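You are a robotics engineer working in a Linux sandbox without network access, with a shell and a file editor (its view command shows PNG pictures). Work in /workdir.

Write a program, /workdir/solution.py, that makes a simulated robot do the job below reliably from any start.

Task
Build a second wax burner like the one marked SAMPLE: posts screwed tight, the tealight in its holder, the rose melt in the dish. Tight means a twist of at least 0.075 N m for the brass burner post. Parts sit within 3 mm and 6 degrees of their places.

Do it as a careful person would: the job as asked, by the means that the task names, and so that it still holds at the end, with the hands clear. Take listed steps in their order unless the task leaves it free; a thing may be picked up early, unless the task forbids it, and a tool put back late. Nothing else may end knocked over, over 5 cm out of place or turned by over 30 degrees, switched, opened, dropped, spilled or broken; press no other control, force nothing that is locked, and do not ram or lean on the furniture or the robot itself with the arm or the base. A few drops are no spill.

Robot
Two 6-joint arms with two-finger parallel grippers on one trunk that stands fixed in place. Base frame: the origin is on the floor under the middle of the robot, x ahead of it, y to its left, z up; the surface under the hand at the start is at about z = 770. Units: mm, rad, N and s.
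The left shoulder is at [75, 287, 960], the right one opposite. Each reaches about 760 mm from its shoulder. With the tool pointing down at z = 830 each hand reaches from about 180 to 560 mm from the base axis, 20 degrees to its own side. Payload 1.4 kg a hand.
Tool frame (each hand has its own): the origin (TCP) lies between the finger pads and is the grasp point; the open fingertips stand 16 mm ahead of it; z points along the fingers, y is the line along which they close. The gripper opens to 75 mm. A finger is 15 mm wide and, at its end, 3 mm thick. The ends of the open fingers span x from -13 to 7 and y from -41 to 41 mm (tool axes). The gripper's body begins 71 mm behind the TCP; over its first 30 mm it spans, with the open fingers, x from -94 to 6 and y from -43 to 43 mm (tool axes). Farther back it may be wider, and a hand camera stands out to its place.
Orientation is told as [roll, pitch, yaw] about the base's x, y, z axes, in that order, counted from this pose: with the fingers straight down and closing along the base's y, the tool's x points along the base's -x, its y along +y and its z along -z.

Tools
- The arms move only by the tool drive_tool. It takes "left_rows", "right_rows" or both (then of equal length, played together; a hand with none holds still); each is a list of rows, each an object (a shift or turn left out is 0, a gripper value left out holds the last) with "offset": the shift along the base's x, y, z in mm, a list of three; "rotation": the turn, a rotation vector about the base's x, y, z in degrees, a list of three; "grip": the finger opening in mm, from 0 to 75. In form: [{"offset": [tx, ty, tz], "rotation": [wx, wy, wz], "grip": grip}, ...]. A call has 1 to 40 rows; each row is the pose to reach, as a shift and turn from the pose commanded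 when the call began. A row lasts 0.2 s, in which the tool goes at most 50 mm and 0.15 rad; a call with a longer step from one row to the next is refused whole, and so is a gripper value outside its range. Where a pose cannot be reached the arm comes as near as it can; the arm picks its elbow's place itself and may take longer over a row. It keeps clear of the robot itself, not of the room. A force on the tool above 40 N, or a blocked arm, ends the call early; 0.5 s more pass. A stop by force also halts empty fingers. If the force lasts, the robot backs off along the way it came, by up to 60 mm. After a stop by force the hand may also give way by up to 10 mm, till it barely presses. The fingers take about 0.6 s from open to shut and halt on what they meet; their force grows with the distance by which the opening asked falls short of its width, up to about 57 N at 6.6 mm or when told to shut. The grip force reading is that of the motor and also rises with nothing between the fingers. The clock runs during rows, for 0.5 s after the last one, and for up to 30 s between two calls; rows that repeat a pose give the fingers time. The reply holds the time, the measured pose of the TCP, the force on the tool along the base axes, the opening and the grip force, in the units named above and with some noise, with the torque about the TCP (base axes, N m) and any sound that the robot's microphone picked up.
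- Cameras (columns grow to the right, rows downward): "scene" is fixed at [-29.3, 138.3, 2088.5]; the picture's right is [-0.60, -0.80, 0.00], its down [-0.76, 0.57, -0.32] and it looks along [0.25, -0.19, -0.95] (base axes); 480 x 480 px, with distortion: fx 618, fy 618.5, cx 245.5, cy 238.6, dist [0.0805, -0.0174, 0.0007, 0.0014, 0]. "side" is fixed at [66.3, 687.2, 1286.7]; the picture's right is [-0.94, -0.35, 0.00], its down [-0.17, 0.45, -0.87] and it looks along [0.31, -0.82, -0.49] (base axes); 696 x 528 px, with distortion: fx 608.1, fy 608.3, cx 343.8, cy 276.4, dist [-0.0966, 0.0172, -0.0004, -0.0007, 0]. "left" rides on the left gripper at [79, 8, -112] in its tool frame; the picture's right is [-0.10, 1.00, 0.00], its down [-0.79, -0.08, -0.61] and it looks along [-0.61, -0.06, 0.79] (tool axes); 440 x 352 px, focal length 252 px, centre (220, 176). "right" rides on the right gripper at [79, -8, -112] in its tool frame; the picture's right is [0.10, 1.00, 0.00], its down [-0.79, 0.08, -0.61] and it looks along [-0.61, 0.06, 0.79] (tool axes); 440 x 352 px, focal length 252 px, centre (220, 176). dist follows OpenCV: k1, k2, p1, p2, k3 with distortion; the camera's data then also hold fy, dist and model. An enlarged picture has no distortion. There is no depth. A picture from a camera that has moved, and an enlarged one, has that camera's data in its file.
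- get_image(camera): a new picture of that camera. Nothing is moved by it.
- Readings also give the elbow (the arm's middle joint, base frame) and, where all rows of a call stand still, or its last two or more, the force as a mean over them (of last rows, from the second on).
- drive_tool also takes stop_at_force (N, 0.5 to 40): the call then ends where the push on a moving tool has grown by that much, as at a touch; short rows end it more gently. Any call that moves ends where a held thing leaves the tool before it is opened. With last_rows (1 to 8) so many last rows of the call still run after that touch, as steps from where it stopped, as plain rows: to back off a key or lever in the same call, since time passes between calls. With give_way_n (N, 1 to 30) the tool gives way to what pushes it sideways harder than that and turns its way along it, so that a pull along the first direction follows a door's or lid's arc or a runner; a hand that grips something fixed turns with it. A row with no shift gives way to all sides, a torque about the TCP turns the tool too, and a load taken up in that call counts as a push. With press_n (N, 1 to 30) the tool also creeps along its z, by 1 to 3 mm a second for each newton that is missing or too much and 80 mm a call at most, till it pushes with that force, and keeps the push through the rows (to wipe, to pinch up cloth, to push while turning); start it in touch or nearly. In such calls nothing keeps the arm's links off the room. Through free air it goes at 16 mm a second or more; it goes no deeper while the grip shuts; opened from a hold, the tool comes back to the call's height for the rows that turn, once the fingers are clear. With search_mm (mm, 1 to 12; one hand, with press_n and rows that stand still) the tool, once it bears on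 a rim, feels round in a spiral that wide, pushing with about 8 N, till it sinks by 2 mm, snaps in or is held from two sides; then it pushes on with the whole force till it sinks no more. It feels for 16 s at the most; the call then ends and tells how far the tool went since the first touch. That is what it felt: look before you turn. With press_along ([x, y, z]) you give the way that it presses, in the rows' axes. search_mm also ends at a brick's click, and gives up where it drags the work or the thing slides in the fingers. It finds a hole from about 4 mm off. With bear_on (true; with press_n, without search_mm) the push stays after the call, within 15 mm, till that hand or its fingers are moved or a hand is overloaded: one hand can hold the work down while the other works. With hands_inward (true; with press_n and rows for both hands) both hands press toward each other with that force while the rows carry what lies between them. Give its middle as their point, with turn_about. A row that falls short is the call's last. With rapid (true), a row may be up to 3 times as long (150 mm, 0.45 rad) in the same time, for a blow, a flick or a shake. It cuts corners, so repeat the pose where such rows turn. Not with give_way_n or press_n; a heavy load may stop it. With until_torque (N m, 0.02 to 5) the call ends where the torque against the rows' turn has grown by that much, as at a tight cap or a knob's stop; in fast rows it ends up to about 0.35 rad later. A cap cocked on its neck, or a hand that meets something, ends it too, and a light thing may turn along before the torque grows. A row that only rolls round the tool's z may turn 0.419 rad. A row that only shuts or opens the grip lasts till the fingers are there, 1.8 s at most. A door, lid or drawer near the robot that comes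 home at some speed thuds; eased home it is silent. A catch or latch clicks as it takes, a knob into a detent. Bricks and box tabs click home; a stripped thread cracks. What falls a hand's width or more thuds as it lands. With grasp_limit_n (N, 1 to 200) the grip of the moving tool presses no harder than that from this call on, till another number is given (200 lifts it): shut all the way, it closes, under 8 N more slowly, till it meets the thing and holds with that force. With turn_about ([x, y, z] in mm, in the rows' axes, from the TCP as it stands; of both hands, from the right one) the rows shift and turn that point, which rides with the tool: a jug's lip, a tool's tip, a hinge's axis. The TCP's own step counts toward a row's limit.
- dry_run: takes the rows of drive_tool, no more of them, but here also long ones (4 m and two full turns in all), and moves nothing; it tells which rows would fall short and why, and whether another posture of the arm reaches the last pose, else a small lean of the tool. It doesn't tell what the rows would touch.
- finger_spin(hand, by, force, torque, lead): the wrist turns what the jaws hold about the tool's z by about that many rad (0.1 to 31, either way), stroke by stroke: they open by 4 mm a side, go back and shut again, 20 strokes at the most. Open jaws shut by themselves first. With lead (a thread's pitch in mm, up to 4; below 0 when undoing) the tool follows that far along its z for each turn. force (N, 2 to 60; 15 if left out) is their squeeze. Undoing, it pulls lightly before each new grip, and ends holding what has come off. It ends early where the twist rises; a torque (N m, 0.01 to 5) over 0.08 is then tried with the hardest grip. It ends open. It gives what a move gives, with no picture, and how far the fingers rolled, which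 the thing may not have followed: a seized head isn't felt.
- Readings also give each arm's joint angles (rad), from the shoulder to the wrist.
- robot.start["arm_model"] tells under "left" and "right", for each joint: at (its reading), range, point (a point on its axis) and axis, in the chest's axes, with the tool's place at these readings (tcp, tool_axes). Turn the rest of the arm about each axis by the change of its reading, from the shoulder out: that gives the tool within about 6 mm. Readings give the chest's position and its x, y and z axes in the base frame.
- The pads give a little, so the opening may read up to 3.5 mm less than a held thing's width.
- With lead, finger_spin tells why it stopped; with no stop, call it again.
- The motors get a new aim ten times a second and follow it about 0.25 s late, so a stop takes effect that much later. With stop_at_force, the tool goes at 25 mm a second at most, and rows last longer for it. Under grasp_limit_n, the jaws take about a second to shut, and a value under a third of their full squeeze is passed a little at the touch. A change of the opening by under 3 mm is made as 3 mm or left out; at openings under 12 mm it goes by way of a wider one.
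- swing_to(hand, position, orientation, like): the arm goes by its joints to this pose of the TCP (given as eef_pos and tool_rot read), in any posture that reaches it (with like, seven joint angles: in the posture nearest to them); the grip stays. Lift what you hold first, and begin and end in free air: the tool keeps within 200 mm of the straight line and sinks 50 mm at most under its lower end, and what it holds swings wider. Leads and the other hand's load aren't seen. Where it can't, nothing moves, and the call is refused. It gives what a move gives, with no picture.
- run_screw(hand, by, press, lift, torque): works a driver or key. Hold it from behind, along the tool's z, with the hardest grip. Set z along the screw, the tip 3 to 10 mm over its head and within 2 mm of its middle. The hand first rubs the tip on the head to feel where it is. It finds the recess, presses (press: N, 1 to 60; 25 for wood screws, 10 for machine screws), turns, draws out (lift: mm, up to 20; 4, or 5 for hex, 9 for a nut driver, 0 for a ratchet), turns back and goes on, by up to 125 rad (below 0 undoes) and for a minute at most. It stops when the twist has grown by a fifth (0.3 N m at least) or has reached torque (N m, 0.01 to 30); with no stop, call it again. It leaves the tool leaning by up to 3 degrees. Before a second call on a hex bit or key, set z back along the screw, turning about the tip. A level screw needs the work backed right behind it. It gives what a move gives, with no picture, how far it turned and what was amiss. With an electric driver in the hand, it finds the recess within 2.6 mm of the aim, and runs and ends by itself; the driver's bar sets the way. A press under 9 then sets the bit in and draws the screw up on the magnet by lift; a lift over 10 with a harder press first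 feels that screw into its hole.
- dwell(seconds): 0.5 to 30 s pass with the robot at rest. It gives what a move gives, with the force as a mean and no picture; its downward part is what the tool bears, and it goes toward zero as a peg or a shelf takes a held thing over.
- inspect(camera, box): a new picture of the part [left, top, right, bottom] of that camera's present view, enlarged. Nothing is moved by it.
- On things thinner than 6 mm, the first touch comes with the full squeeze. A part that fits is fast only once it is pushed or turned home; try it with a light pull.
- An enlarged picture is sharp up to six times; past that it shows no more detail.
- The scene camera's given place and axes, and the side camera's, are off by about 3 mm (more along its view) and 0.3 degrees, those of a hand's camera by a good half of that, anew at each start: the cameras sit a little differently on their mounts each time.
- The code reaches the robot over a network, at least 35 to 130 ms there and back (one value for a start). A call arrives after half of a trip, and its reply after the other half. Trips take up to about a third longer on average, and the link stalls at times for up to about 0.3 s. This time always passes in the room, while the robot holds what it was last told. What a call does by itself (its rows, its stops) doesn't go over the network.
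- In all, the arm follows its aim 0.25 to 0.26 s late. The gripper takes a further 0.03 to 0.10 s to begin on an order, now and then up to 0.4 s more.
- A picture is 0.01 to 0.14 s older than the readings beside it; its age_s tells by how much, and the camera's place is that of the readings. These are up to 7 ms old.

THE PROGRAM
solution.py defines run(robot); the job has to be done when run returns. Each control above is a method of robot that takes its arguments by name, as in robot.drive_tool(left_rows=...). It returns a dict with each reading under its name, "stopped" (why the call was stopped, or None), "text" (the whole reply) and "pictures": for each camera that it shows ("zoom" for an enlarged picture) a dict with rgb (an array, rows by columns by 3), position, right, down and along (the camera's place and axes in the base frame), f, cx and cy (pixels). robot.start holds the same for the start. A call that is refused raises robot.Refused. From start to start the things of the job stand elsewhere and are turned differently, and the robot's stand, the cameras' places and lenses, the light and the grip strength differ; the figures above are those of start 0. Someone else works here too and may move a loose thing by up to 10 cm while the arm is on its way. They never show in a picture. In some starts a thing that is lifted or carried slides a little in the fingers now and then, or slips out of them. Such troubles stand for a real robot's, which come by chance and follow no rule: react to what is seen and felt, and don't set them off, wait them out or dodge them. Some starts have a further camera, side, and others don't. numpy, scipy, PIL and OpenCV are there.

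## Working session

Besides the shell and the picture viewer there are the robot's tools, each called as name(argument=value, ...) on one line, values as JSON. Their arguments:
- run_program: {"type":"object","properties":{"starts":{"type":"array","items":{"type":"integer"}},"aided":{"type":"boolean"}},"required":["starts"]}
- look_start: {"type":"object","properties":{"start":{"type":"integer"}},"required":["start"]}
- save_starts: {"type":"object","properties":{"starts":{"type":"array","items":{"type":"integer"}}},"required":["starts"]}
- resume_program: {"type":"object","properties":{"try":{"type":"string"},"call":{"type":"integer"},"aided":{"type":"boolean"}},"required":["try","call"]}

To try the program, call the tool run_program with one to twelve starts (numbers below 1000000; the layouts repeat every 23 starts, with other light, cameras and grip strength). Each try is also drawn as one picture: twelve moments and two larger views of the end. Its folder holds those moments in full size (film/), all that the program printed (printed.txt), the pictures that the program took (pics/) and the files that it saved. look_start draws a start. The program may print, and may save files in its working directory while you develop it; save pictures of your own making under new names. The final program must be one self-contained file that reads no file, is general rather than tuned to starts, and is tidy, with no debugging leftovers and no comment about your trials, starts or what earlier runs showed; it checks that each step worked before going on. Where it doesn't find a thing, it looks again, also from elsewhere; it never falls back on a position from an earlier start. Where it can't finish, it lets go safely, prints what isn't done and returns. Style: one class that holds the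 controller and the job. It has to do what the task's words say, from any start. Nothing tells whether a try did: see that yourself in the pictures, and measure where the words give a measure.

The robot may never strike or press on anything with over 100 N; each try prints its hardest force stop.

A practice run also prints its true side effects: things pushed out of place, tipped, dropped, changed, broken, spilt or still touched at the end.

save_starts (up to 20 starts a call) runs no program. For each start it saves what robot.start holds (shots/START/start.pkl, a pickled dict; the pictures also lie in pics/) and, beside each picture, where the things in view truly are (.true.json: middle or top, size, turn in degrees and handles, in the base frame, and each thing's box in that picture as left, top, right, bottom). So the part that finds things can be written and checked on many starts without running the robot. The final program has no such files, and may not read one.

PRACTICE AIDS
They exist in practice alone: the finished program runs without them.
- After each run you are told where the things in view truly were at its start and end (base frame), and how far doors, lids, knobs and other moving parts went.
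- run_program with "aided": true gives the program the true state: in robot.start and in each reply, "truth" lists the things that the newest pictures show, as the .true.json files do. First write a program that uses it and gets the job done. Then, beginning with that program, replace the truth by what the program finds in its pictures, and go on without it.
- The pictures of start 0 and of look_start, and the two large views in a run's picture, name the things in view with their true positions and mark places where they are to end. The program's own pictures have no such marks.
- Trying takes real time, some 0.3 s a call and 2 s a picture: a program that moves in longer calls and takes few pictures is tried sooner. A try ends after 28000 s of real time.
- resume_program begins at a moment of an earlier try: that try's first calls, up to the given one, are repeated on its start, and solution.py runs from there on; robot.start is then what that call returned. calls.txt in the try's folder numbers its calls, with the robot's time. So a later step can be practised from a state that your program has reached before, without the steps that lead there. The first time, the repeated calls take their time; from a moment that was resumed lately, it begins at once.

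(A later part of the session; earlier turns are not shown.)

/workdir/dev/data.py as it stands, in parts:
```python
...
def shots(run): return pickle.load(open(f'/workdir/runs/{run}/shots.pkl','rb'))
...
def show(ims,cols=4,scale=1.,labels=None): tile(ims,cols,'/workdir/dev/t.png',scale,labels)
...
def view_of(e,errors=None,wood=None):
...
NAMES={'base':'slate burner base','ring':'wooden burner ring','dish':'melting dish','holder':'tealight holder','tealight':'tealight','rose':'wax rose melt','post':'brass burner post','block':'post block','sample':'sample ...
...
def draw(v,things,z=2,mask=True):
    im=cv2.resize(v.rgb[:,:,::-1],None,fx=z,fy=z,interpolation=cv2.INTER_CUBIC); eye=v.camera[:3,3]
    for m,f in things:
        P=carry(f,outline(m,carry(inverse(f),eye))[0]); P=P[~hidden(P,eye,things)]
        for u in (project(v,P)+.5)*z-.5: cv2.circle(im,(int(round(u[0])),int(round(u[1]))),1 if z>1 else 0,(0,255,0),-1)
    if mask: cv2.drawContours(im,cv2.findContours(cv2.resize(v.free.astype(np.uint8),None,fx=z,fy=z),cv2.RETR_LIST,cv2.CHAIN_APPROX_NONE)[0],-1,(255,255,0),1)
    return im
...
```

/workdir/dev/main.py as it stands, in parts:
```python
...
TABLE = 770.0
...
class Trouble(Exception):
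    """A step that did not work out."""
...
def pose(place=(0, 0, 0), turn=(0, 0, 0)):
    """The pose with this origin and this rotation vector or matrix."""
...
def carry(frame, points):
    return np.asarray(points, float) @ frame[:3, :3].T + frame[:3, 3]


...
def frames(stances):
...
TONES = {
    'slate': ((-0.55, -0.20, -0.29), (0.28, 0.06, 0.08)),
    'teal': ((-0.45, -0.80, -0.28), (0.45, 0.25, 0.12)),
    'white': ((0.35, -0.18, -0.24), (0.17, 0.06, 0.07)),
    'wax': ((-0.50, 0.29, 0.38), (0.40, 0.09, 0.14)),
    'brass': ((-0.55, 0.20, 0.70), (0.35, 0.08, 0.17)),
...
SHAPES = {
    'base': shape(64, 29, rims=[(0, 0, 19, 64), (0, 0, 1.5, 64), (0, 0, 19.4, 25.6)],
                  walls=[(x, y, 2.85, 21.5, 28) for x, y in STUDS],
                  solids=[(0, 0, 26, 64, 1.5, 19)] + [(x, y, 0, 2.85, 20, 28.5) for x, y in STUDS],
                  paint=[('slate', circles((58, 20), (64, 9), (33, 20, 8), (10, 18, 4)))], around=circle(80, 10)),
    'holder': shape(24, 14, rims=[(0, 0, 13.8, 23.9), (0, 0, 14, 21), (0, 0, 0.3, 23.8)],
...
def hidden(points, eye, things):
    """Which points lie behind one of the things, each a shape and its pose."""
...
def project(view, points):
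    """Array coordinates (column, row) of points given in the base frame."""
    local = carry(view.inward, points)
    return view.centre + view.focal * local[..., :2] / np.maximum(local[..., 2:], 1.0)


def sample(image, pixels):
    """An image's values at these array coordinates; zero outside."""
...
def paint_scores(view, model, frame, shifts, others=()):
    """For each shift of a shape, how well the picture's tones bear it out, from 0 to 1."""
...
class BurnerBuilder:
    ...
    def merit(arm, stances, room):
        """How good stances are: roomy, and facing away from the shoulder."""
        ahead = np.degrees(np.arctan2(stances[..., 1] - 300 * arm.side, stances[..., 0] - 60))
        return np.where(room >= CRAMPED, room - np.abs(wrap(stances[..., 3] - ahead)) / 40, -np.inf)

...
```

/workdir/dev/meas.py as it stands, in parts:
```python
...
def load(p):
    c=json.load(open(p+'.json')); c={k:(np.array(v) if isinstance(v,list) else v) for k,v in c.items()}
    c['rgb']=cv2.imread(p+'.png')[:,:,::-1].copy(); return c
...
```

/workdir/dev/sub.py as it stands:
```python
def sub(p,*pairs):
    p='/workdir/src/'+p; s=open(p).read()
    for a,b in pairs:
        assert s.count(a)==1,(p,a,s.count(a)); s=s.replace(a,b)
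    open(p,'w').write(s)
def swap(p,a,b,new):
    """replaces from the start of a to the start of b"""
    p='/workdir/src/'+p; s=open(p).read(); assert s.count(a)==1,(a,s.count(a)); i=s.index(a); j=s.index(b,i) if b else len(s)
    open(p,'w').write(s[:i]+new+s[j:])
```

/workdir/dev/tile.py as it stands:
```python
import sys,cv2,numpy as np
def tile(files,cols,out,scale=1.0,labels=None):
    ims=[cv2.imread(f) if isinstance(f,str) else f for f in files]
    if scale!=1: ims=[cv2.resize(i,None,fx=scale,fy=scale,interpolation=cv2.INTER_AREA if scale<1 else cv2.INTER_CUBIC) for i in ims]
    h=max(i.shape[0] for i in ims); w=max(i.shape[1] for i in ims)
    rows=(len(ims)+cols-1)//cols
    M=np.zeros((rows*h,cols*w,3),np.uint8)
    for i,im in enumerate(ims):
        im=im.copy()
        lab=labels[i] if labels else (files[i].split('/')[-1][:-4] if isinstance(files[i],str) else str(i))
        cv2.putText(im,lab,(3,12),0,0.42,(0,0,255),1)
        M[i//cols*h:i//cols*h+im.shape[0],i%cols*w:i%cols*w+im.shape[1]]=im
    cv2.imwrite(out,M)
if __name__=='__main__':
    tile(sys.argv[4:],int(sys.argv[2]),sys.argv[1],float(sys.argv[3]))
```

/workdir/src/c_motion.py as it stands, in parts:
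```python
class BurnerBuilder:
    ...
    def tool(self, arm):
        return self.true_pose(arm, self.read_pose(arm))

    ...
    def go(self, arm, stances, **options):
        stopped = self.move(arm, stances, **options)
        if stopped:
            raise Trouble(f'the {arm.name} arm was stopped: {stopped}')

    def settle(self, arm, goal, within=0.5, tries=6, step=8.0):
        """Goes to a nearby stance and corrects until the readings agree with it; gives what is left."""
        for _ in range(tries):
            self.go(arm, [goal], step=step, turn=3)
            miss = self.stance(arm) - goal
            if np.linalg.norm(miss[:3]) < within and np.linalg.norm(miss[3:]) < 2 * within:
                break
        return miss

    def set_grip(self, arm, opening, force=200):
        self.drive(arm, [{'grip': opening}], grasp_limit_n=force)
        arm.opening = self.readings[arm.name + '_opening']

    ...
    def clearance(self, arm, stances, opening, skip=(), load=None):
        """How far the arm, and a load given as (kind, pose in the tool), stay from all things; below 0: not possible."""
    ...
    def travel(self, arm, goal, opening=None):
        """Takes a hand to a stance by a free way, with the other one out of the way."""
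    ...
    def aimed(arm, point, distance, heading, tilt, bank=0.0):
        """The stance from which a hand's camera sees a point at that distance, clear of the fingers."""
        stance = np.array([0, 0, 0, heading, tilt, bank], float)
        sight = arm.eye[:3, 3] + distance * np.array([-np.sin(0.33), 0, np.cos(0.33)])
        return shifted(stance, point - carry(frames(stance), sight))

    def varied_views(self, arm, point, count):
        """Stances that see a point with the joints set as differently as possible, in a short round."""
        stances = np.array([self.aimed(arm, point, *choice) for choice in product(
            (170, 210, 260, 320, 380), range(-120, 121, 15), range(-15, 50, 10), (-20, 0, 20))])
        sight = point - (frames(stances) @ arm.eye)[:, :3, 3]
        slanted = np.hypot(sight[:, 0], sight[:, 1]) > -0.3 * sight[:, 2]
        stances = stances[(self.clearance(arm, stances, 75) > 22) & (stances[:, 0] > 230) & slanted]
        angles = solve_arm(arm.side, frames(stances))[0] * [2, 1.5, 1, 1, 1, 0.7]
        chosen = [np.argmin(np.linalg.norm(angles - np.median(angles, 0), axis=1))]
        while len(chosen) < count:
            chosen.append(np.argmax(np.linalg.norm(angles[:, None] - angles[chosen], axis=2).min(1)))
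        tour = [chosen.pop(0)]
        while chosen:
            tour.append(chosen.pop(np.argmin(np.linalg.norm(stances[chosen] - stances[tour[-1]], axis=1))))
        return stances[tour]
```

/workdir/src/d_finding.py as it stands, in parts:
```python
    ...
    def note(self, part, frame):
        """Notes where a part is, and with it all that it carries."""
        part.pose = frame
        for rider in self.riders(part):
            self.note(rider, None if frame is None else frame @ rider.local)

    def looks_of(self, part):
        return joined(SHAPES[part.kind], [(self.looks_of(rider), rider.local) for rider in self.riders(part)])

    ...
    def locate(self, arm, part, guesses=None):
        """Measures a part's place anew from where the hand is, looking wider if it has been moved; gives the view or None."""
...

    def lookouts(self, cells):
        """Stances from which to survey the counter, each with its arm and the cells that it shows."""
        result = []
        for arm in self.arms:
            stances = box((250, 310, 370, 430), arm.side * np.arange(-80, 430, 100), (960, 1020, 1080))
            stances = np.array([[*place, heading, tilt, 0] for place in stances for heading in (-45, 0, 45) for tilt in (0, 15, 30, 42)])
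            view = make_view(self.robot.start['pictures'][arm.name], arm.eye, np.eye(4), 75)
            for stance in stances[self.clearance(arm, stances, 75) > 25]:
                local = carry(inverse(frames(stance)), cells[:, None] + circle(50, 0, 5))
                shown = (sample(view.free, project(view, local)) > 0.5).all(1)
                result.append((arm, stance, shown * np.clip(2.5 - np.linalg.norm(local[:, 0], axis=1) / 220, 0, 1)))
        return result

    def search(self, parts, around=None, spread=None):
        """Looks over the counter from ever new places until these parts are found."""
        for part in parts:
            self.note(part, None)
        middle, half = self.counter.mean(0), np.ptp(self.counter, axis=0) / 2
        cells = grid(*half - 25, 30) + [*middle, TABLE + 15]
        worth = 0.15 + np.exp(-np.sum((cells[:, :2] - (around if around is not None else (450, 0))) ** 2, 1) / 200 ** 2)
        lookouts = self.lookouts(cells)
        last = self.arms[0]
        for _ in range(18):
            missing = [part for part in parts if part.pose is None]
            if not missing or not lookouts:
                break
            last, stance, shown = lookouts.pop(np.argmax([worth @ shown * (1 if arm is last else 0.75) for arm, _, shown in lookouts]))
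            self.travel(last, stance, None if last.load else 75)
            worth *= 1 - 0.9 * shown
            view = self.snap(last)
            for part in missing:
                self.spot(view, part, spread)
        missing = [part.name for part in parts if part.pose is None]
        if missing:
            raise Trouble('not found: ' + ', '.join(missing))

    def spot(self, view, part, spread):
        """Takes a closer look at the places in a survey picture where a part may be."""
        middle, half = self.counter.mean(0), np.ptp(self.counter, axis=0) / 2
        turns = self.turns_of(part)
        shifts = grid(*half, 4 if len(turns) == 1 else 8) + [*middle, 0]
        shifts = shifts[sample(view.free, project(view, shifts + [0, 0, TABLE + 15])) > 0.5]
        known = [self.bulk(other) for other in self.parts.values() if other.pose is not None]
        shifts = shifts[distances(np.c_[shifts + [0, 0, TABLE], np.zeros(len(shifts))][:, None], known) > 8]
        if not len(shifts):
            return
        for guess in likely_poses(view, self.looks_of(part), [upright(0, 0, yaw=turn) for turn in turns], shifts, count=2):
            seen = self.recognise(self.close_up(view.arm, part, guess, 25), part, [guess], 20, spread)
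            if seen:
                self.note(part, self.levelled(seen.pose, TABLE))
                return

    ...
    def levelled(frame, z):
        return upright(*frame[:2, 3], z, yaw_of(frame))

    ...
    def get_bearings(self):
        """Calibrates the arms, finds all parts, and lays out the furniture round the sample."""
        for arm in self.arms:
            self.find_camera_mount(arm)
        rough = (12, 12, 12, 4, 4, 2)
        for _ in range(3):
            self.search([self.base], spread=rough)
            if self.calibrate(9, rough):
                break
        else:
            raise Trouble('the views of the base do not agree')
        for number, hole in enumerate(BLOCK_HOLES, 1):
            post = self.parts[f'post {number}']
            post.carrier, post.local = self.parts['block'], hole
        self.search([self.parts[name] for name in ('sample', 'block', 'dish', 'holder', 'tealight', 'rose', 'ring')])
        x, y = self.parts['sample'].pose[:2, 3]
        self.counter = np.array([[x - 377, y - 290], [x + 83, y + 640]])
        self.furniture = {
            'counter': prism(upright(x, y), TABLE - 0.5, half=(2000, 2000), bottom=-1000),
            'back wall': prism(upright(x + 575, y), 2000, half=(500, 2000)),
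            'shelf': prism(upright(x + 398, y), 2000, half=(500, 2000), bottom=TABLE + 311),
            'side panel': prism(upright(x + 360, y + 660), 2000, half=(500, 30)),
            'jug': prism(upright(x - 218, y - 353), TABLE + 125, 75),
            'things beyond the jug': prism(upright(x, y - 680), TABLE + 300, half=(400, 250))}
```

```bash
cd /workdir && cat dev/mk dev/hook.py dev/job.py dev/sub.py dev/lg dev/data.py dev/plantest.py dev/mock.py; ls dev runs shots | head -120
```

```text
#!/bin/bash
# mk [hook]: builds solution.py from src, with an optional development hook appended
cd /workdir; cat src/[a-z]_*.py > dev/main.py
if [ -n "$1" ]; then cat dev/main.py dev/hook.py $([ "$1" != hook ] && echo dev/$1.py) > solution.py; else cp dev/main.py solution.py; fi
python3 -m py_compile solution.py && wc -l solution.py

import builtins, pickle, os, sys, traceback
sys.path.append('/workdir/dev')
np.set_printoptions(precision=2, suppress=True, linewidth=170)
def say(*a):
    with open('log.txt', 'a') as f: builtins.print(*a, file=f)
START = int(os.getcwd().split('start')[-1]) if 'start' in os.getcwd() else int(os.environ.get('START', 0))
class Spy:
    """keeps every picture with the truth beside it"""
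    def __init__(s, robot): s.robot = robot; s.start = robot.start; s.shots = []; s.tag = ''; s.job = None; s.calls = 0; s.truth = robot.start.get('truth')
    def __getattr__(s, name):
        f = getattr(s.robot, name)
        if name == 'Refused': return f
        def call(**k):
            r = f(**k); s.calls += 1
            if name in ('get_image', 'inspect'):
                arm = [a for a in s.job.arms if a.name == k['camera']]; s.truth = r.get('truth')
                s.shots.append(dict(call=s.calls, cam=k['camera'], tag=s.tag, pic=list(r['pictures'].values())[0], truth=r.get('truth'),
                    arm=arm and Record(**{**vars(arm[0]), 'load': arm[0].load and arm[0].load.name, 'woods': list(arm[0].woods)}), parts={n: Record(**{**vars(p), 'carrier': p.carrier and p.carrier.name}) for n, p in s.job.parts.items()}))
            return r
        return call
    def save(s): pickle.dump(s.shots, open('shots.pkl', 'wb'))
NAMES={'base':'slate burner base','ring':'wooden burner ring','dish':'melting dish','holder':'tealight holder','tealight':'tealight','rose':'wax rose melt','post':'brass burner post','block':'post block','sample':'sample wax burner'}
def brief(a):
    if isinstance(a,Record): return getattr(a,'name',None) or ('seat:'+(a.carrier.name if a.carrier else str(a.local[:2,3])) if hasattr(a,'local') else '')
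    return a if isinstance(a,str) else ''
def instrument(j,spy):
    def true_of(kind,P):
        T=[t for t in spy.truth or [] if t['name']==NAMES[kind]]
        if not T: return None
        t=min(T,key=lambda t:np.linalg.norm(P[:2,3]-t['centre'][:2])); m=carry(P,(0,0,SHAPES[kind].height/2))
        return (m-t['centre']).round(1)
    def wrap_(name,after=None,quiet=False):
        f=getattr(j,name)
        def g(*a,**k):
            if not quiet: say(spy.calls,'%.0fs'%j.readings['clock'],name,*[brief(x) for x in a])
            try: r=f(*a,**k)
            except (Trouble,j.robot.Refused) as e:
                if not getattr(e,'said',0): say(spy.calls,'!!!',name,repr(e)[:260]); e.said=1
                raise
            if after: after(r,*a)
            return r
        setattr(j,name,g)
    def tag(t,guess=None):
        spy.shots[-1]['tag']=t; spy.shots[-1]['guess']=guess
    def rec(r,view,part,guesses,*a):
        tag(part.kind,guesses[0]); spy.shots[-1]['seen']=r
        say('  .',spy.calls,view.arm.name[0],part.name,r and '%.2f %.2f %.2f'%(r.score,r.match,r.shown),r and true_of(part.kind,r.pose),r and '%.1f'%yaw_of(r.pose))
    def held(r,arm):
        tag('held '+arm.load.kind,arm.hold); H=arm.hold; P=j.tool(arm)@H
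        say('  h',spy.calls,arm.load.name,H[:3,3].round(1),'ax',H[:3,2].round(3),'m%.2f'%FIT[0].match,'lean %.1f'%lean_of(P),true_of(arm.load.kind,P),'open',j.readings[arm.name+'_opening'])
    def seat(r,arm,part): say('  s',spy.calls,part.name,None if r is None else (r[:3,3].round(1),'%.1f'%lean_of(r)),'m%.2f'%FIT[0].match)
    def reached(r,part,*a): say('  plan',r.arm.name,j.stance(r.arm).round(0),r.way.round(0),'%.0f'%r.merit,getattr(r,'stroke',''))
    def settled(r,arm,goal,*a): say('  ~',spy.calls,'z%.0f'%goal[2],r.round(1),j.readings[arm.name+'_force'])
    def errs(r,*a): say('  cal',r,*[(x.errors/np.r_[[np.radians(1)]*6,1,1,1,[np.radians(1)]*2]).round(1) for x in j.arms])
    for n in ('get_bearings','draw_base_forward','install','mount_post','screw','pick','put','set_aside','search'): wrap_(n)
    for n in ('persist','go','travel','take_stock'): wrap_(n,None,True)
    wrap_('calibrate',errs); wrap_('recognise',rec,True); wrap_('measure_hold',held,True); wrap_('measure_seat',seat,True); wrap_('reach',reached,True); wrap_('settle',settled,True)
    wrap_('clasp',lambda r,arm,kind:say('  clasp',spy.calls,kind,arm.opening),True)
FIT=[None]; fit_=fit
def fit(*a,**k): FIT[0]=fit_(*a,**k); return FIT[0]
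def run(robot):
    spy=Spy(robot); j=spy.job=BurnerBuilder(spy); instrument(j,spy)
    try: j.build(); say('END',j.readings['clock'])
    except Exception: say(traceback.format_exc())
    spy.save()
def sub(p,*pairs):
    p='/workdir/src/'+p; s=open(p).read()
    for a,b in pairs:
        assert s.count(a)==1,(p,a,s.count(a)); s=s.replace(a,b)
    open(p,'w').write(s)
def swap(p,a,b,new):
    """replaces from the start of a to the start of b"""
    p='/workdir/src/'+p; s=open(p).read(); assert s.count(a)==1,(a,s.count(a)); i=s.index(a); j=s.index(b,i) if b else len(s)
    open(p,'w').write(s[:i]+new+s[j:])
#!/bin/bash
# show the log of a run, compactly
sed -E "s/\{'name': '([a-z]+ )*([a-z]+)', 'centre': /<\2 /g; s/'size': \[[^]]*\], //g; s/'foot_top_z'/ft/g; s/, 'box': \[[^]]*\]//g; s/\.0([],])/\1/g; s/'//g; s/  +/ /g" $1/log.txt
import pickle,glob,sys,os,numpy as np,cv2
sys.path.append('/workdir/dev')
from tile import tile
np.set_printoptions(precision=2,suppress=True,linewidth=170)
def shots(run): return pickle.load(open(f'/workdir/runs/{run}/shots.pkl','rb'))
def bgr(e): return e['pic']['rgb'][:,:,::-1].copy()
def show(ims,cols=4,scale=1.,labels=None): tile(ims,cols,'/workdir/dev/t.png',scale,labels)
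import main as M
from main import *
def start_of(run): return int(run.split('start')[1])
def view_of(e,errors=None,wood=None):
    arm=Record(**vars(e['arm']))
    if errors is not None:
        arm.errors=errors
    j=BurnerBuilder.__new__(BurnerBuilder)
    read=j.camera_of(e['pic'])@inverse(arm.mount); tool=j.true_pose(arm,read)
    v=make_view(e['pic'],tool@arm.eye,tool,arm.opening); v.tool=tool; v.read=read; v.arm=arm; v.rgb=e['pic']['rgb']
    v.wood=wood if wood is not None else arm.wood if getattr(arm,'wood',None) is not None else wood_tone(v)
    return v
NAMES={'base':'slate burner base','ring':'wooden burner ring','dish':'melting dish','holder':'tealight holder','tealight':'tealight','rose':'wax rose melt','post':'brass burner post','block':'post block','sample':'sample wax burner'}
def truths(L):
    out={}
    for e in L:
        for t in e['truth'] or []:
            for k,n in NAMES.items():
                if t['name']==n: out.setdefault(k,{})[tuple(t['centre'])]=upright(*t['centre'][:2],t['foot_top_z'][0],t['yaw']+(90 if k in('base','ring','sample') else 0))
    return {k:list(v.values()) for k,v in out.items()}
def draw(v,things,z=2,mask=True):
    im=cv2.resize(v.rgb[:,:,::-1],None,fx=z,fy=z,interpolation=cv2.INTER_CUBIC); eye=v.camera[:3,3]
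    for m,f in things:
        P=carry(f,outline(m,carry(inverse(f),eye))[0]); P=P[~hidden(P,eye,things)]
        for u in (project(v,P)+.5)*z-.5: cv2.circle(im,(int(round(u[0])),int(round(u[1]))),1 if z>1 else 0,(0,255,0),-1)
    if mask: cv2.drawContours(im,cv2.findContours(cv2.resize(v.free.astype(np.uint8),None,fx=z,fy=z),cv2.RETR_LIST,cv2.CHAIN_APPROX_NONE)[0],-1,(255,255,0),1)
    return im
RUNS=sorted(os.path.basename(p) for p in glob.glob('/workdir/runs/014_*'))
from data import *
import mock,time
from reach2 import things
def setup(n):
    j=BurnerBuilder(mock.Robot(n)); T=things(n)
    for t in T:
        for k,nm in NAMES.items():
            if t['name']==nm and k!='post': j.parts[k].pose=upright(*t['centre'][:2],770,t['yaw']+(90 if k in('base','ring','sample') else 0))
    miss=[n for n,p in j.parts.items() if p.pose is None and p.kind!='post']
    for i,h in enumerate(BLOCK_HOLES,1): p=j.parts[f'post {i}']; p.carrier,p.local=j.parts['block'],h
    j.find_camera_mount=lambda a:None; j.search=lambda *a,**k:None; j.calibrate=lambda *a:True
    if miss: return j,miss
    j.note(j.parts['block'],j.parts['block'].pose); j.get_bearings(); return j,miss
if __name__=='__main__':
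  for n in map(int,sys.argv[1:]):
    t0=time.time(); j,miss=setup(n)
    if miss: print(n,'missing',miss); continue
    j.work=j.choose_work_spot(); B=j.blockers(j.work[:3,3]); out=f'{n:2d} {j.base.pose[:2,3].astype(int)}>{j.work[:2,3].astype(int)} '
    def tr(p,seat,tag=''):
        global out
        pl=j.plan_transfer(p,seat)
        if pl is None: out+=f'{p.name}:NONE '; return False
        s=j.stance_on(p.pose,pl.turn,pl.hold); out+=f'{tag}{p.name[:2]}:{pl.arm.name[0]}{s[4]:.0f}/{pl.merit:.0f} '
        p.carrier,p.local=seat.carrier,seat.local; j.note(p,j.place_of(seat)); return True
    j.bring=lambda p,s: tr(p,s,'~')
    try:
        for p in B:
            if p.kind in FOOTPRINTS: out+=f'[{p.name} blocks] '
            else: j.set_aside(p,[p.pose])
        sh=(j.work-j.base.pose)[:3,3]
        if np.linalg.norm(sh)>10: pl=j.plan_drag(sh); out+=f'drag:{pl.arm.name[0]}/{pl.merit:.0f} '; j.note(j.base,pose(sh)@j.base.pose)
        def inst(name):
            p=j.parts[name]; seat=Record(carrier=j.parts[SEATS[name][0]],local=upright(0,0,SEATS[name][1]))
            if j.plan_transfer(p,seat) is None: j.set_aside(p,[p.pose,j.place_of(seat)],seat)
            tr(p,seat)
        inst('holder')
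        for stud in STUDS:
            seat=Record(carrier=j.base,local=upright(*stud,20)); posts=j.riders(j.parts['block'])
            p=max([(j.plan_transfer(p,seat),p) for p in posts],key=lambda a:a[0].merit if a[0] else -99)[1]
            if tr(p,seat): pl=j.plan_strokes(p); out+=f'({pl.arm.name[0]}{pl.stroke}) '
        for name in('tealight','ring','dish','rose'): inst(name)
    except Trouble as e: out+=str(e)
    print(out,'%.0fs'%(time.time()-t0),flush=True)
"""kinematic stand-in for the robot, to catch crashes offline"""
import sys,os,pickle,numpy as np,runpy,time
from scipy.spatial.transform import Rotation as Ro
from core import *
class Robot:
    class Refused(Exception): pass
    def __init__(s,n):
        s.start=pickle.load(open(f'/workdir/shots/{n%23}/start.pkl','rb')); s.r={k:v for k,v in s.start.items() if k!='pictures'}
        s.T={h:read_pose(s.r,h) for h in('left','right')}; s.M={h:inv(s.T[h])@cam_pose(s.start['pictures'][h]) for h in s.T}; s.t=0;s.n=0
    def drive_tool(s,left_rows=None,right_rows=None,**k):
        h='left' if left_rows else 'right'; rows=left_rows or right_rows; A=s.T[h]; last=A; assert len(rows)<=40
        for w in rows:
            B=pose(A[:3,3]+w.get('offset',[0,0,0]),rot(np.radians(w.get('rotation',[0,0,0])))@A[:3,:3])
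            assert np.linalg.norm(B[:3,3]-last[:3,3])<=50 and np.linalg.norm(rotvec(B[:3,:3]@last[:3,:3].T))<=.15; last=B
            if 'grip' in w: s.r[h+'_opening']=w['grip']
        s.T[h]=last; s.t+=.2*len(rows)+.6; s.n+=1
        s.r[h+'_eef_pos']=last[:3,3]; s.r[h+'_tool_rot']=Ro.from_matrix(last[:3,:3]@DOWN).as_euler('xyz'); s.r['stopped']=None; s.r['clock']=s.t
        return dict(s.r)
    def get_image(s,camera):
        p=dict(s.start['pictures'][camera]); C=s.T[camera]@s.M[camera]; p.update(position=C[:3,3],right=C[:3,0],down=C[:3,1],along=C[:3,2]); return dict(pictures={camera:p},truth=[])
    def inspect(s,camera,box):
        assert min(box)>=0 and box[2]<=440 and box[3]<=352
        return dict(pictures={'zoom':s.get_image(camera)['pictures'][camera]},truth=[])
if __name__=='__main__':
    os.makedirs('/tmp/mock',exist_ok=True); os.chdir('/tmp/mock')
    for n in map(int,sys.argv[1:]):
        os.environ['START']=str(n); open('log.txt','w'); r=Robot(n); t=time.time(); runpy.run_path('/workdir/solution.py')['run'](r); sys.stdout.write(f'{n} robot {r.t:.0f}s calls {r.n} cpu {time.time()-t:.1f}\n')
dev:
__pycache__
cal.pkl
cal.py
cal14.pkl
cal2.pkl
calx.pkl
collect.py
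core.py
data.py
dims.py
err15.pkl
fit1.py
fit2.py
g15.pkl
gather.py
gfit.py
hook.py
hyst.py
job.py
kin.py
lay.py
lay2.py
lg
m_left.png
m_scene.png
m_side.png
main.py
meas.py
mk
mock.py
mont.py
o1.txt
o2.txt
ov.py
peek.py
plantest.py
plot.py
reach.py
reach2.py
rect.py
seen.pkl
seen2.pkl
sub.py
survey.py
t.png
t.py
t1.py
t2.py
t3.py
t4.py
t5.py
t6.py
t7.py
t8.py
t9.py
tile.py

runs:
003_start2
004_start0
005_start2
006_start12
006_start22
007_start22
008_start22
009_start22
010_start22
011_start22
012_start22
013_start22
014_start101
014_start102
014_start105
014_start106
014_start115
014_start120
015_start122
015_start128
015_start129
015_start132
016_start122
017_start22
018_start129
018_start22
019_start22

shots:
0
1
10
11
12
13
14
15
16
17
18
19
2
20
21
22
3
4
5
6
7
8
9
```

```bash
cd /workdir/dev && python3 - <<'EOF'
from sub import *
swap('c_motion.py','    def settle(self','    def set_grip','''    def settle(self, arm, goal, within=0.5, tries=12, step=8.0):
        """Goes to a nearby stance and corrects until the readings agree with it; gives what the tool or its load is off."""
        point = arm.hold[:3, 3] if arm.load else np.zeros(3)
        for _ in range(tries):
            way = np.linalg.norm((goal - self.stance(arm))[:3])
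            self.go(arm, [goal], step=min(step, way / 3.5 + 0.01), turn=3)
            miss = carry(self.tool(arm), point) - carry(frames(goal), point)
            if np.linalg.norm(miss * [1, 1, 0.5]) < within and np.linalg.norm((self.stance(arm) - goal)[3:]) < 2 * within:
                break
        return miss

''')
sub('c_motion.py',('''    def varied_views(self''','''    def viewpoint(self, part, arm=None):
        """An arm, by preference the given one, and its stance for a near look at a part."""
        model = self.looks_of(part)
        point, ideal = part.pose[:3, 3] + [0, 0, model.height / 2], 170 + model.radius
        choices = np.array(list(product(ideal + np.array([0, 50, 110, 180, 260]), range(-120, 121, 15), range(0, 41, 10))))
        best = Record(cost=np.inf)
        for one in self.arms:
            stances = np.array([self.aimed(one, point, *choice) for choice in choices])
            room = self.clearance(one, stances, 75, (), one.load and (one.load.kind, one.hold))
            costs = (choices[:, 0] + 2 * np.abs(choices[:, 2] - 20) - 20 * self.merit(one, stances, room.clip(None, 22) - 15)
                     + 120 * (one is not arm) + 1000 * bool(one.load) + 1000 * (stances[:, 0] < 220))
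            if costs.min() < best.cost:
                best = Record(cost=costs.min(), arm=one, stance=stances[np.argmin(costs)])
        if not np.isfinite(best.cost):
            raise Trouble(f'no hand can look at the {part.name}')
        return best.arm, best.stance

    def varied_views(self'''))
sub('d_finding.py',('''            for part in missing:
                self.spot(view, part, spread)
''','''            for part in missing:
                self.spot(view, part, spread)
            for part in missing:
                if part.pose is not None and not spread and not self.visit(part, last):
                    self.note(part, None)
'''),
('''    def lookouts(self''','''    def visit(self, part, arm=None):
        """Goes to measure a part from near by; gives the view or None."""
        arm, stance = self.viewpoint(part, arm)
        self.travel(arm, stance, None if arm.load else 75)
        return self.locate(arm, part)

    def lookouts(self'''),
('''            if seen:
                self.note(part, self.levelled(seen.pose, TABLE))
''','''            if seen and seen.shown > 0.55:
                self.note(part, self.levelled(seen.pose, TABLE))
'''),
('''        self.search([self.parts[name] for name in ('sample', 'block', 'dish', 'holder', 'tealight', 'rose', 'ring')])
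        x, y = self.parts['sample'].pose[:2, 3]
        self.counter = np.array([[x - 377, y - 290], [x + 83, y + 640]])
''','''        self.search([self.parts['sample']], (650, -230))
        x, y = self.parts['sample'].pose[:2, 3]
        self.counter = np.array([[x - 377, y - 290], [x + 83, y + 640]])
        self.search([self.parts[name] for name in ('block', 'dish', 'holder', 'tealight', 'rose', 'ring')])
'''))
EOF
sed -i "s/say('  ~',spy.calls,'z%.0f'%goal\[2\],r.round(1),j.readings\[arm.name+'_force'\])/say('  ~',spy.calls,'z%.0f'%goal[2],r.round(1),j.readings[arm.name+'_force'])/" job.py; ./mk job
```

```text
1547 solution.py
```

run_program(starts=[22], aided=true)

```text
start 22: the program ran to its end; ended at 473 s after 333 calls; force stops 0; side effects: none; picture: runs/020_start22/film.png
truly, at the start (base frame, mm): slate burner base middle [409.0, 25.0, 784.0], turned -89.0 degrees; tealight holder middle [330.0, -137.0, 777.0], turned 51.0 degrees; tealight middle [302.0, -26.0, 778.0], turned -57.0 degrees; wooden burner ring middle [407.0, -271.0, 776.0], turned -110.0 degrees; melting dish middle [465.0, -132.0, 782.0], turned 86.0 degrees; wax rose melt middle [364.0, 219.0, 787.0], turned -137.0 degrees; brass burner post middle [447.0, 268.0, 824.0], turned -88.0 degrees; brass burner post middle [448.0, 213.0, 824.0], turned -88.0 degrees; brass burner post middle [450.0, 158.0, 824.0], turned -88.0 degrees; post block middle [448.0, 213.0, 781.0], turned -88.0 degrees; small candle box middle [618.0, 90.0, 1147.0], turned -92.0 degrees; small candle box middle [628.0, 370.0, 1147.0], turned -90.0 degrees; sample wax burner middle [632.0, -180.0, 846.0], turned -90.0 degrees
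truly, at the end (base frame, mm): slate burner base middle [364.0, 49.0, 784.0], turned -75.0 degrees; tealight holder middle [330.0, -137.0, 777.0], turned 51.0 degrees; tealight middle [333.0, -83.0, 778.0], turned -56.0 degrees; wooden burner ring middle [407.0, -271.0, 776.0], turned -110.0 degrees; melting dish middle [465.0, -132.0, 782.0], turned 86.0 degrees; wax rose melt middle [364.0, 219.0, 787.0], turned -137.0 degrees; brass burner post middle [447.0, 268.0, 824.0], turned -88.0 degrees; brass burner post middle [448.0, 213.0, 824.0], turned -88.0 degrees; brass burner post middle [450.0, 158.0, 824.0], turned -88.0 degrees; post block middle [448.0, 213.0, 781.0], turned -88.0 degrees; measuring jug middle [414.0, -533.0, 830.0], turned 70.0 degrees; sample wax burner middle [632.0, -180.0, 846.0], turned -90.0 degrees; top hutch drawer middle [427.0, -250.0, 604.0], slid to 0.0 (shut 0.0, open 368.0); six-petal silicone mould middle [628.0, -350.0, 1119.0], turned 90.0 degrees; small candle box middle [618.0, 90.0, 1147.0], turned -92.0 degrees
truly, parts that move: top hutch drawer slides from 0 (shut) to 368 (open) mm: 0 at the start, 0 to 0 on the way, 0 at the end; left hutch door turns from 0 (shut) to 108 (open) degrees: 0 at the start, 0 to 0 on the way, 0 at the end
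```

```bash
cd /workdir && dev/lg runs/020_start22 | sed 's/array//g' | grep -v '^ *\. .*base 0' | cut -c1-200 | tail -90
```

```text
 ~ 107 z827 [-0.3 0.2 -0.9] [0.3, -1.2, -0.9]
 ~ 120 z808 [-0.3 -0. 0. ] [-1, 1.4, 1.1]
 plan left [382. 66. 808. -39. 30. 0.] [ 0. 0. 48.] 46 
 clasp 121 stud 4.6
 ~ 129 z828 [ 0.4 -0.1 1.3] [0.5, 1.1, 1]
 ~ 131 z808 [ 0.5 -0.1 0.5] [-0.9, 0.3, 0.7]
 plan left [347. 6. 809. -47. 30. -0.] [ 0. 0. 48.] 48 
 clasp 132 stud 4.9
 ~ 141 z828 [ 0.1 0.2 -0.8] [0.3, 0.1, 0.2]
 ~ 143 z808 [-0.1 0.1 0.1] [0.4, 0.1, 1.3]
 plan left [346. 6. 809. -47. 30. 0.] [ 0. 0. 48.] 49 
 clasp 144 stud 4.9
 ~ 153 z828 [ 0.1 0.4 -1.2] [-1.7, 1.2, -0.3]
 ~ 160 z808 [0.3 0.3 0.4] [2.8, -1.8, -1]
 plan left [348. 8. 809. -47. 30. 0.] [ 0. 0. 48.] 49 
 clasp 161 stud 4.9
165 !!! draw_base_forward Trouble(the base does not follow the hand)
165 250s draw_base_forward
 ~ 170 z828 [ 0.2 0.4 -0.1] [0.9, -0.6, 0.5]
 ~ 183 z809 [0.2 0.8 0.3] [0.4, 0, -1.5]
 plan left [347. 8. 809. -47. 30. -0.] [ 0. 0. 48.] 49 
 clasp 184 stud 4.6
 ~ 193 z828 [-0.5 0.1 -1.5] [0.3, -0.7, -4.2]
 ~ 196 z809 [-0.3 -0.3 -0.4] [-0.2, -0.3, 0.5]
 plan left [347. 7. 808. -47. 30. -0.] [ 0. 0. 48.] 49 
 clasp 197 stud 4.9
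 ~ 205 z828 [-0.4 0. -0.5] [0.4, -0.4, 0.1]
 ~ 207 z808 [ 0. -0. 0.6] [0.5, -1, 0.7]
 plan left [348. 8. 809. -47. 30. -0.] [ 0. 0. 48.] 49 
 clasp 208 stud 4.9
 ~ 216 z829 [-0.1 0.5 -0.6] [-0.5, -0.8, 0.7]
 ~ 219 z808 [-0.2 0.1 -0.4] [0, -0.2, 1.4]
 plan left [348. 8. 808. -46. 30. 0.] [ 0. 0. 48.] 49 
 clasp 220 stud 4.9
224 !!! draw_base_forward Trouble(the base does not follow the hand)
224 328s draw_base_forward
 ~ 228 z828 [-0.2 0.1 -0.7] [1.1, -0.5, -0.1]
 ~ 230 z808 [-0.2 0.3 0.1] [-0.4, -0.5, 0.7]
 plan left [348. 8. 808. -47. 30. 0.] [ 0. 0. 48.] 49 
 clasp 231 stud 4.9
 ~ 239 z828 [-0.7 0.5 -0.8] [0.9, -0.3, 0.1]
 ~ 243 z808 [-0.3 0.3 -0.8] [0.4, 0.3, 0.5]
 plan left [348. 8. 808. -46. 30. -0.] [ 0. 0. 48.] 49 
 clasp 244 stud 4.9
 ~ 252 z828 [ 0.6 0.2 -0.1] [-1.1, 0.4, -0.8]
 ~ 261 z808 [-0.1 0. -0.2] [-2.5, 2.2, 1.4]
 plan left [349. 8. 808. -46. 30. 0.] [ 0. 0. 48.] 49 
 clasp 262 stud 4.9
 ~ 270 z829 [ 0.5 -0.8 0.5] [0.9, -0.2, 0.9]
 ~ 273 z808 [ 0.1 0. -0.8] [0.1, 0.6, 0.3]
 plan left [349. 9. 808. -45. 30. -0.] [ 0. 0. 48.] 49 
 clasp 274 stud 4.9
278 !!! draw_base_forward Trouble(the base does not follow the hand)
278 400s draw_base_forward
 ~ 284 z828 [ 0.5 0. -0.3] [-0.7, -0.1, 1.2]
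 ~ 287 z808 [ 0.2 0.3 -0.1] [-0.1, 0.1, 1.4]
 plan left [350. 9. 808. -45. 30. 0.] [ 0. 0. 48.] 49 
 clasp 288 stud 4.9
 ~ 296 z828 [-0.7 -0.1 0.2] [-0.3, 0.9, 1.7]
 ~ 298 z808 [ 0.4 -0.2 0.1] [-1.5, 1.3, 1.5]
 plan left [350. 8. 808. -45. 30. -0.] [ 0. 0. 48.] 48 
 clasp 299 stud 4.9
 ~ 307 z828 [0.4 0.6 0.6] [0.3, -0.9, 1.9]
 ~ 309 z808 [-0.3 0.1 -0.5] [-3.6, 3.1, 1.5]
 plan left [350. 9. 808. -45. 30. -0.] [ 0. 0. 48.] 49 
 clasp 310 stud 4.9
 ~ 320 z828 [ 0.6 -0.3 -0.2] [-1.2, 0.5, 0.1]
 ~ 328 z808 [ 0.1 -0.1 -1. ] [0.2, -1, -0.5]
 plan left [350. 8. 807. -45. 30. -0.] [ 0. 0. 48.] 49 
 clasp 329 stud 4.9
333 !!! draw_base_forward Trouble(the base does not follow the hand)
Traceback (most recent call last):
 File "solution.py", line 1545, in run
 try: j.build(); say(END,j.readings[clock])
 ~~~~~~~^^
 File "solution.py", line 1469, in build
 self.persist(self.draw_base_forward)
 ~~~~~~~~~~~~^^^^^^^^^^^^^^^^^^^^^^^^
 File "solution.py", line 1518, in g
 try: r=f(*a,**k)
 ~^^^^^^^^
 File "solution.py", line 1448, in persist
 return step(*arguments)
 File "solution.py", line 1518, in g
 try: r=f(*a,**k)
 ~^^^^^^^^
 File "solution.py", line 1373, in draw_base_forward
 raise Trouble(the base does not follow the hand)
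<run_path>.Trouble: the base does not follow the hand
```

```bash
cd /workdir && dev/lg runs/020_start22 | sed 's/array//g' | cut -c1-200 | head -78
```

```text
0 0s get_bearings
2 0s search 
 . 6 l base 0.79 0.79 1.00 [-1.1 -2.7 3.9] 0.4
6 7s calibrate 
 . 8 l base 0.87 0.87 1.00 [-2.7 -8.1 2.8] 0.5
 . 10 l base 0.82 0.82 1.00 [-5.1 -9.1 3.2] 0.6
 . 12 l base 0.75 0.75 1.00 [-1.1 -5.3 6.8] 0.4
 . 14 l base 0.83 0.83 1.00 [ 1.2 -3.8 5.4] 0.8
 . 16 l base 0.80 0.80 1.00 [-1.2 -6.1 2.3] 0.8
 . 18 l base 0.79 0.79 1.00 [-4.7 -7.9 0.5] 0.9
 . 20 l base 0.81 0.81 1.00 [ 1.8 -3.2 4.5] 0.9
 . 22 l base 0.87 0.87 1.00 [-0.9 -6. 4.6] 0.6
 . 24 l base 0.77 0.77 1.00 [-5.8 -8.9 -0.6] 0.8
 . 27 r base 0.77 0.77 1.00 [ 1.8 -2.5 0. ] 2.4
 . 29 r base 0.77 0.77 1.00 [ 3.1 -2.2 0.6] 4.1
 . 31 r base 0.80 0.80 1.00 [ 1.6 -3.8 -4.4] 2.0
 . 33 r base 0.79 0.79 1.00 [-1. -4.5 -5.7] 2.4
 . 35 r base 0.82 0.82 1.00 [ 1.2 -4.8 -1.1] 2.0
 . 37 r base 0.53 0.53 1.00 [ 2.5 -2.3 0.7] 3.2
 . 39 r base 0.76 0.76 1.00 [ 2. -2.5 1.3] 2.4
 . 41 r base 0.65 0.65 1.00 [-0.1 -5.1 -5.2] 2.6
 . 43 r base 0.79 0.79 1.00 [4.8 0.3 4.4] 2.4
 cal True [-0.2 0.4 0.6 0.5 0.6 0.6 4.6 -1.5 -1.3 -0.1 -1.1] [-0.2 0.5 0.6 -0.9 1.2 -1.3 -0.9 -2.6 0.7 0. -1. ]
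43 76s search 
 . 47 l sample 0.75 0.75 0.86 [-0.9 -0.1 -0.3] -0.0
 . 49 l sample 0.70 0.73 1.00 [-1.3 0.7 -0.4] -0.0
49 90s search 
 . 52 l block 0.85 0.85 0.80 [-0.9 1.2 -0.6] 91.7
 . 53 l dish 0.73 0.79 1.00 [-1.4 3.7 -0.8] -0.0
 . 54 l holder 0.90 0.90 1.00 [-0.2 1.7 -0.1] 0.0
 . 55 l tealight 0.49 0.49 1.00 [ 0.1 -0.1 -0.2] 0.0
 . 56 l rose None None None
 . 57 l rose None None None
 . 58 l ring 0.84 0.84 1.00 [-0. 0.5 -1.5] -19.7
 . 60 l block 0.76 0.76 1.00 [-0.4 -0.9 -0.6] 91.6
 . 62 l dish 0.89 0.89 1.00 [-1.4 2.6 0.3] 0.0
 . 64 l holder 0.84 0.84 1.00 [0.2 1.3 0.9] -0.0
 . 66 l tealight 0.67 0.67 1.00 [ 1.3 0.5 -0.2] 0.0
 . 68 l ring 0.87 0.87 1.00 [-1.6 1.1 -1.1] -19.8
 . 73 l rose 0.83 0.93 1.00 [-0.5 0.9 0.5] -0.0
 . 75 l rose 0.94 0.94 1.00 [-0.1 -1.2 0.4] -0.0
75 127s draw_base_forward
75 127s set_aside tealight 
75 127s pick tealight seat:[310.74 297.87]
 . 78 l tealight 0.79 0.79 1.00 [ 0.1 -0.4 -0.4] 0.0
 ~ 79 z814 [ 0.8 0.2 -0.9] [-1.6, 1.7, 1.1]
 . 80 l tealight None None None
 . 81 l tealight 0.57 0.65 1.00 [ 1. -2.6 -0.9] 0.0
 . 82 l tealight 0.55 0.55 1.00 [ 1.1 -2.6 -1. ] 0.0
 . 85 l tealight 0.74 0.74 1.00 [-0.9 -0.4 -1.1] 0.0
 ~ 90 z814 [-0.2 0.1 -0.4] [0.7, 0.5, -1.4]
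 . 91 l tealight None None None
 . 92 l tealight None None None
92 !!! reach Trouble(the tealight is not where it was)
92 147s search 
 . 96 l tealight 0.58 0.58 1.00 [-0.1 1. 0.2] 0.0
 . 98 l tealight 0.54 0.54 1.00 [ 0.3 -1. -0.7] 0.0
98 156s draw_base_forward
 . 101 l base 0.82 0.82 0.92 [ 0.3 -0.2 0.3] 1.3
 ~ 107 z827 [-0.3 0.2 -0.9] [0.3, -1.2, -0.9]
 . 108 l base 0.76 0.76 0.85 [ 0. -0.6 0.3] 1.4
 ~ 120 z808 [-0.3 -0. 0. ] [-1, 1.4, 1.1]
 plan left [382. 66. 808. -39. 30. 0.] [ 0. 0. 48.] 46 
 clasp 121 stud 4.6
 . 126 l base 0.84 0.84 0.69 [-0.3 -1.1 0.2] 13.0
 . 128 l base 0.83 0.83 0.54 [-1. -0.2 0.7] 13.0
 ~ 129 z828 [ 0.4 -0.1 1.3] [0.5, 1.1, 1]
 . 130 l base 0.80 0.80 0.67 [-0.7 -0.7 0.3] 13.2
 ~ 131 z808 [ 0.5 -0.1 0.5] [-0.9, 0.3, 0.7]
 plan left [347. 6. 809. -47. 30. -0.] [ 0. 0. 48.] 48 
 clasp 132 stud 4.9
 . 136 l base 0.80 0.80 0.65 [-0.4 -0.4 0.6] 13.2
 . 138 l base 0.78 0.78 0.55 [0.3 1. 0.8] 12.9
 ~ 141 z828 [ 0.1 0.2 -0.8] [0.3, 0.1, 0.2]
 . 142 l base 0.83 0.83 0.69 [-0.6 -0.7 0.4] 13.2
 ~ 143 z808 [-0.1 0.1 0.1] [0.4, 0.1, 1.3]
 plan left [346. 6. 809. -47. 30. 0.] [ 0. 0. 48.] 49 
 clasp 144 stud 4.9
```

```bash
cd /workdir/dev && cat > peek.py <<'EOF'
from data import *
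run=sys.argv[1]; calls=[int(c) for c in sys.argv[2:]]
L=shots(run); ims=[]; lab=[]
for e in L:
    if e['call'] in calls:
        a=e['arm']; v=view_of(e,wood=np.median(a.woods,0) if a.woods else None); things=[]
        s=e.get('seen'); tag=e['tag']
        if tag.startswith('held'): things=[(SHAPES[tag[5:]],v.tool@e['guess'])]
        elif s: things=[(SHAPES[tag],s.pose)]
        elif e.get('guess') is not None: things=[(SHAPES[tag],e['guess'])]
        im=draw(v,things,1); ims.append(cv2.resize(im,(440,352))); lab.append(f"{e['call']} {tag} {'%.2f'%s.score if s else ''}")
        if os.environ.get('T'): print(e['call'],[(t['name'][-8:],t['centre']) for t in e['truth'] if os.environ['T'] in t['name']])
show(ims,min(3,len(ims)),1.,lab)
EOF
T=tealight python3 peek.py 020_start22 78 80 81 85 91 92
```

```text
78 [('t holder', [330.0, -137.0, 777.0]), ('tealight', [302.0, -26.0, 778.0])]
80 [('t holder', [330.0, -137.0, 777.0]), ('tealight', [333.0, -83.0, 778.0])]
81 [('t holder', [330.0, -137.0, 777.0]), ('tealight', [333.0, -83.0, 778.0])]
85 [('t holder', [330.0, -137.0, 777.0]), ('tealight', [333.0, -83.0, 778.0])]
91 [('t holder', [330.0, -137.0, 777.0]), ('tealight', [333.0, -83.0, 778.0])]
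92 [('t holder', [330.0, -137.0, 777.0]), ('tealight', [333.0, -83.0, 778.0])]
```

View /workdir/dev/t.png

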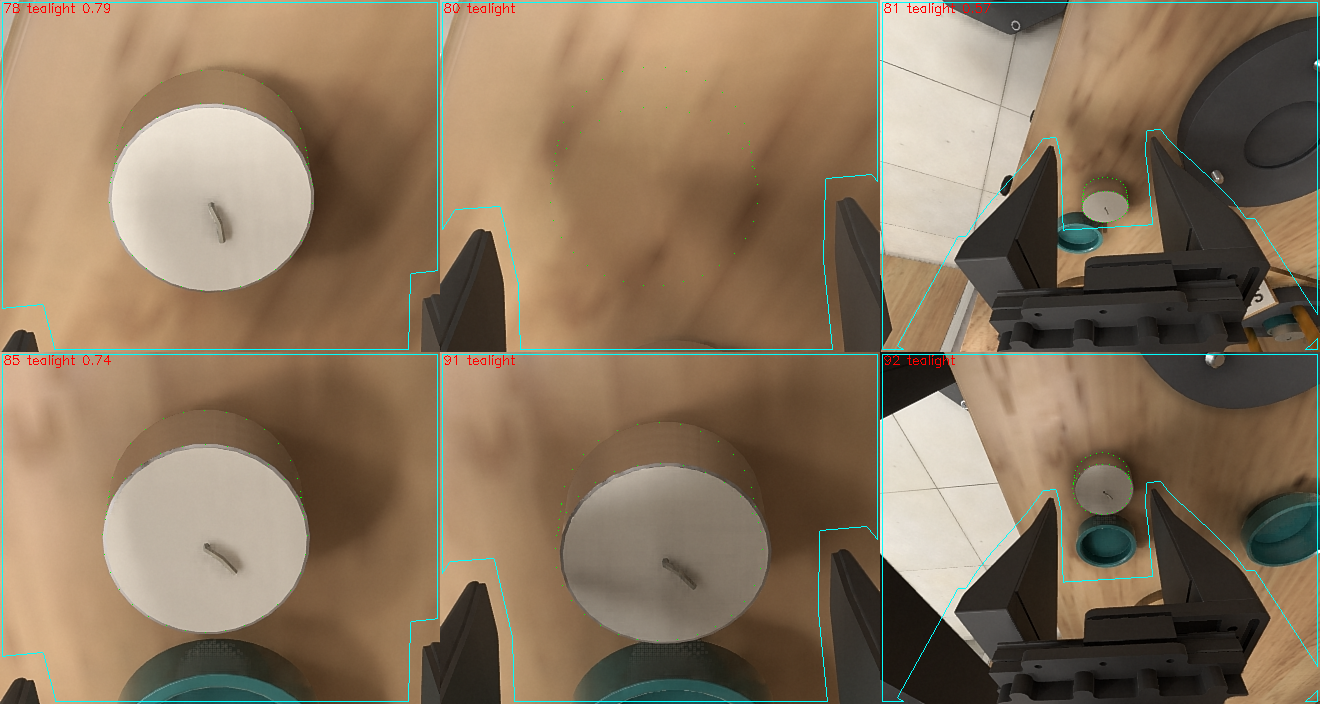

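```bash
cd /workdir/dev && cat > tones.py <<'EOF'
from data import *
import collections
out=collections.defaultdict(list)
for run in sys.argv[1:]:
    for e in shots(run):
        tag=e['tag']; k=tag.replace('held ','')
        if k not in SHAPES or k in('sample','block') or e.get('guess') is None: continue
        a=e['arm']; v=view_of(e,wood=np.median(a.woods,0))
        P=v.tool@e['guess'] if tag.startswith('held') else e['seen'].pose if e.get('seen') else e['guess']
        if not tag.startswith('held') and not any(t['name']==NAMES[k] and np.linalg.norm(P[:2,3]-t['centre'][:2])<6 for t in e['truth']): continue
        m=SHAPES[k]; pts=carry(P,m.paint[0][1]); pts=pts[~hidden(pts,v.camera[:3,3],[(m,P)])]; u=project(v,pts); u=u[sample(v.free,u)>.99]
        if len(u)>3: out[tag].append([*np.median(sample(v.logs,u)-v.wood,0),paint_scores(v,m,P,np.zeros((1,3)))[0]])
for k,v in out.items():
    v=np.array(v); print(k,len(v),TONES[SHAPES[k.replace('held ','')].paint[0][0]],'\n   ',*np.percentile(v,[0,10,50,90,100],axis=0))
EOF
python3 tones.py 020_start22 017_start22
```

```text
base 96 ((-0.55, -0.2, -0.29), (0.28, 0.06, 0.08)) 
    [-0.89 -0.21 -0.31  0.35] [-0.83 -0.2  -0.3   0.63] [-0.69 -0.18 -0.28  0.89] [-0.41 -0.18 -0.28  0.98] [-0.28 -0.17 -0.27  0.99]
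dish 3 ((-0.45, -0.8, -0.28), (0.45, 0.25, 0.12)) 
    [-0.4  -0.68 -0.26  0.41] [-0.37 -0.66 -0.26  0.43] [-0.24 -0.57 -0.25  0.52] [-0.15 -0.57 -0.25  0.74] [-0.12 -0.57 -0.25  0.79]
holder 5 ((-0.45, -0.8, -0.28), (0.45, 0.25, 0.12)) 
    [-0.6  -0.73 -0.27  0.39] [-0.58 -0.72 -0.27  0.42] [-0.38 -0.64 -0.26  0.67] [-0.08 -0.62 -0.25  0.76] [-0.05 -0.61 -0.24  0.77]
tealight 11 ((0.35, -0.18, -0.24), (0.17, 0.06, 0.07)) 
    [-0.31 -0.22 -0.25  0.02] [-0.21 -0.19 -0.25  0.07] [ 0.26 -0.16 -0.22  0.95] [ 0.44 -0.13 -0.18  0.99] [ 0.5  -0.13 -0.18  1.  ]
ring 3 ((0.05, 0.02, 0.09), (0.25, 0.05, 0.06)) 
    [-0.07  0.03  0.1   0.95] [-0.07  0.03  0.1   0.96] [-0.06  0.03  0.11  0.96] [-0.06  0.03  0.11  0.97] [-0.06  0.03  0.11  0.97]
rose 3 ((-0.5, 0.29, 0.38), (0.4, 0.09, 0.14)) 
    [-0.85  0.28  0.33  0.4 ] [-0.85  0.3   0.35  0.41] [-0.81  0.35  0.44  0.46] [-0.44  0.35  0.44  0.69] [-0.34  0.35  0.44  0.74]
held holder 3 ((-0.45, -0.8, -0.28), (0.45, 0.25, 0.12)) 
    [-0.72 -0.56 -0.24  0.34] [-0.71 -0.55 -0.24  0.34] [-0.66 -0.55 -0.23  0.35] [-0.52 -0.51 -0.21  0.4 ] [-0.49 -0.5  -0.21  0.42]
```

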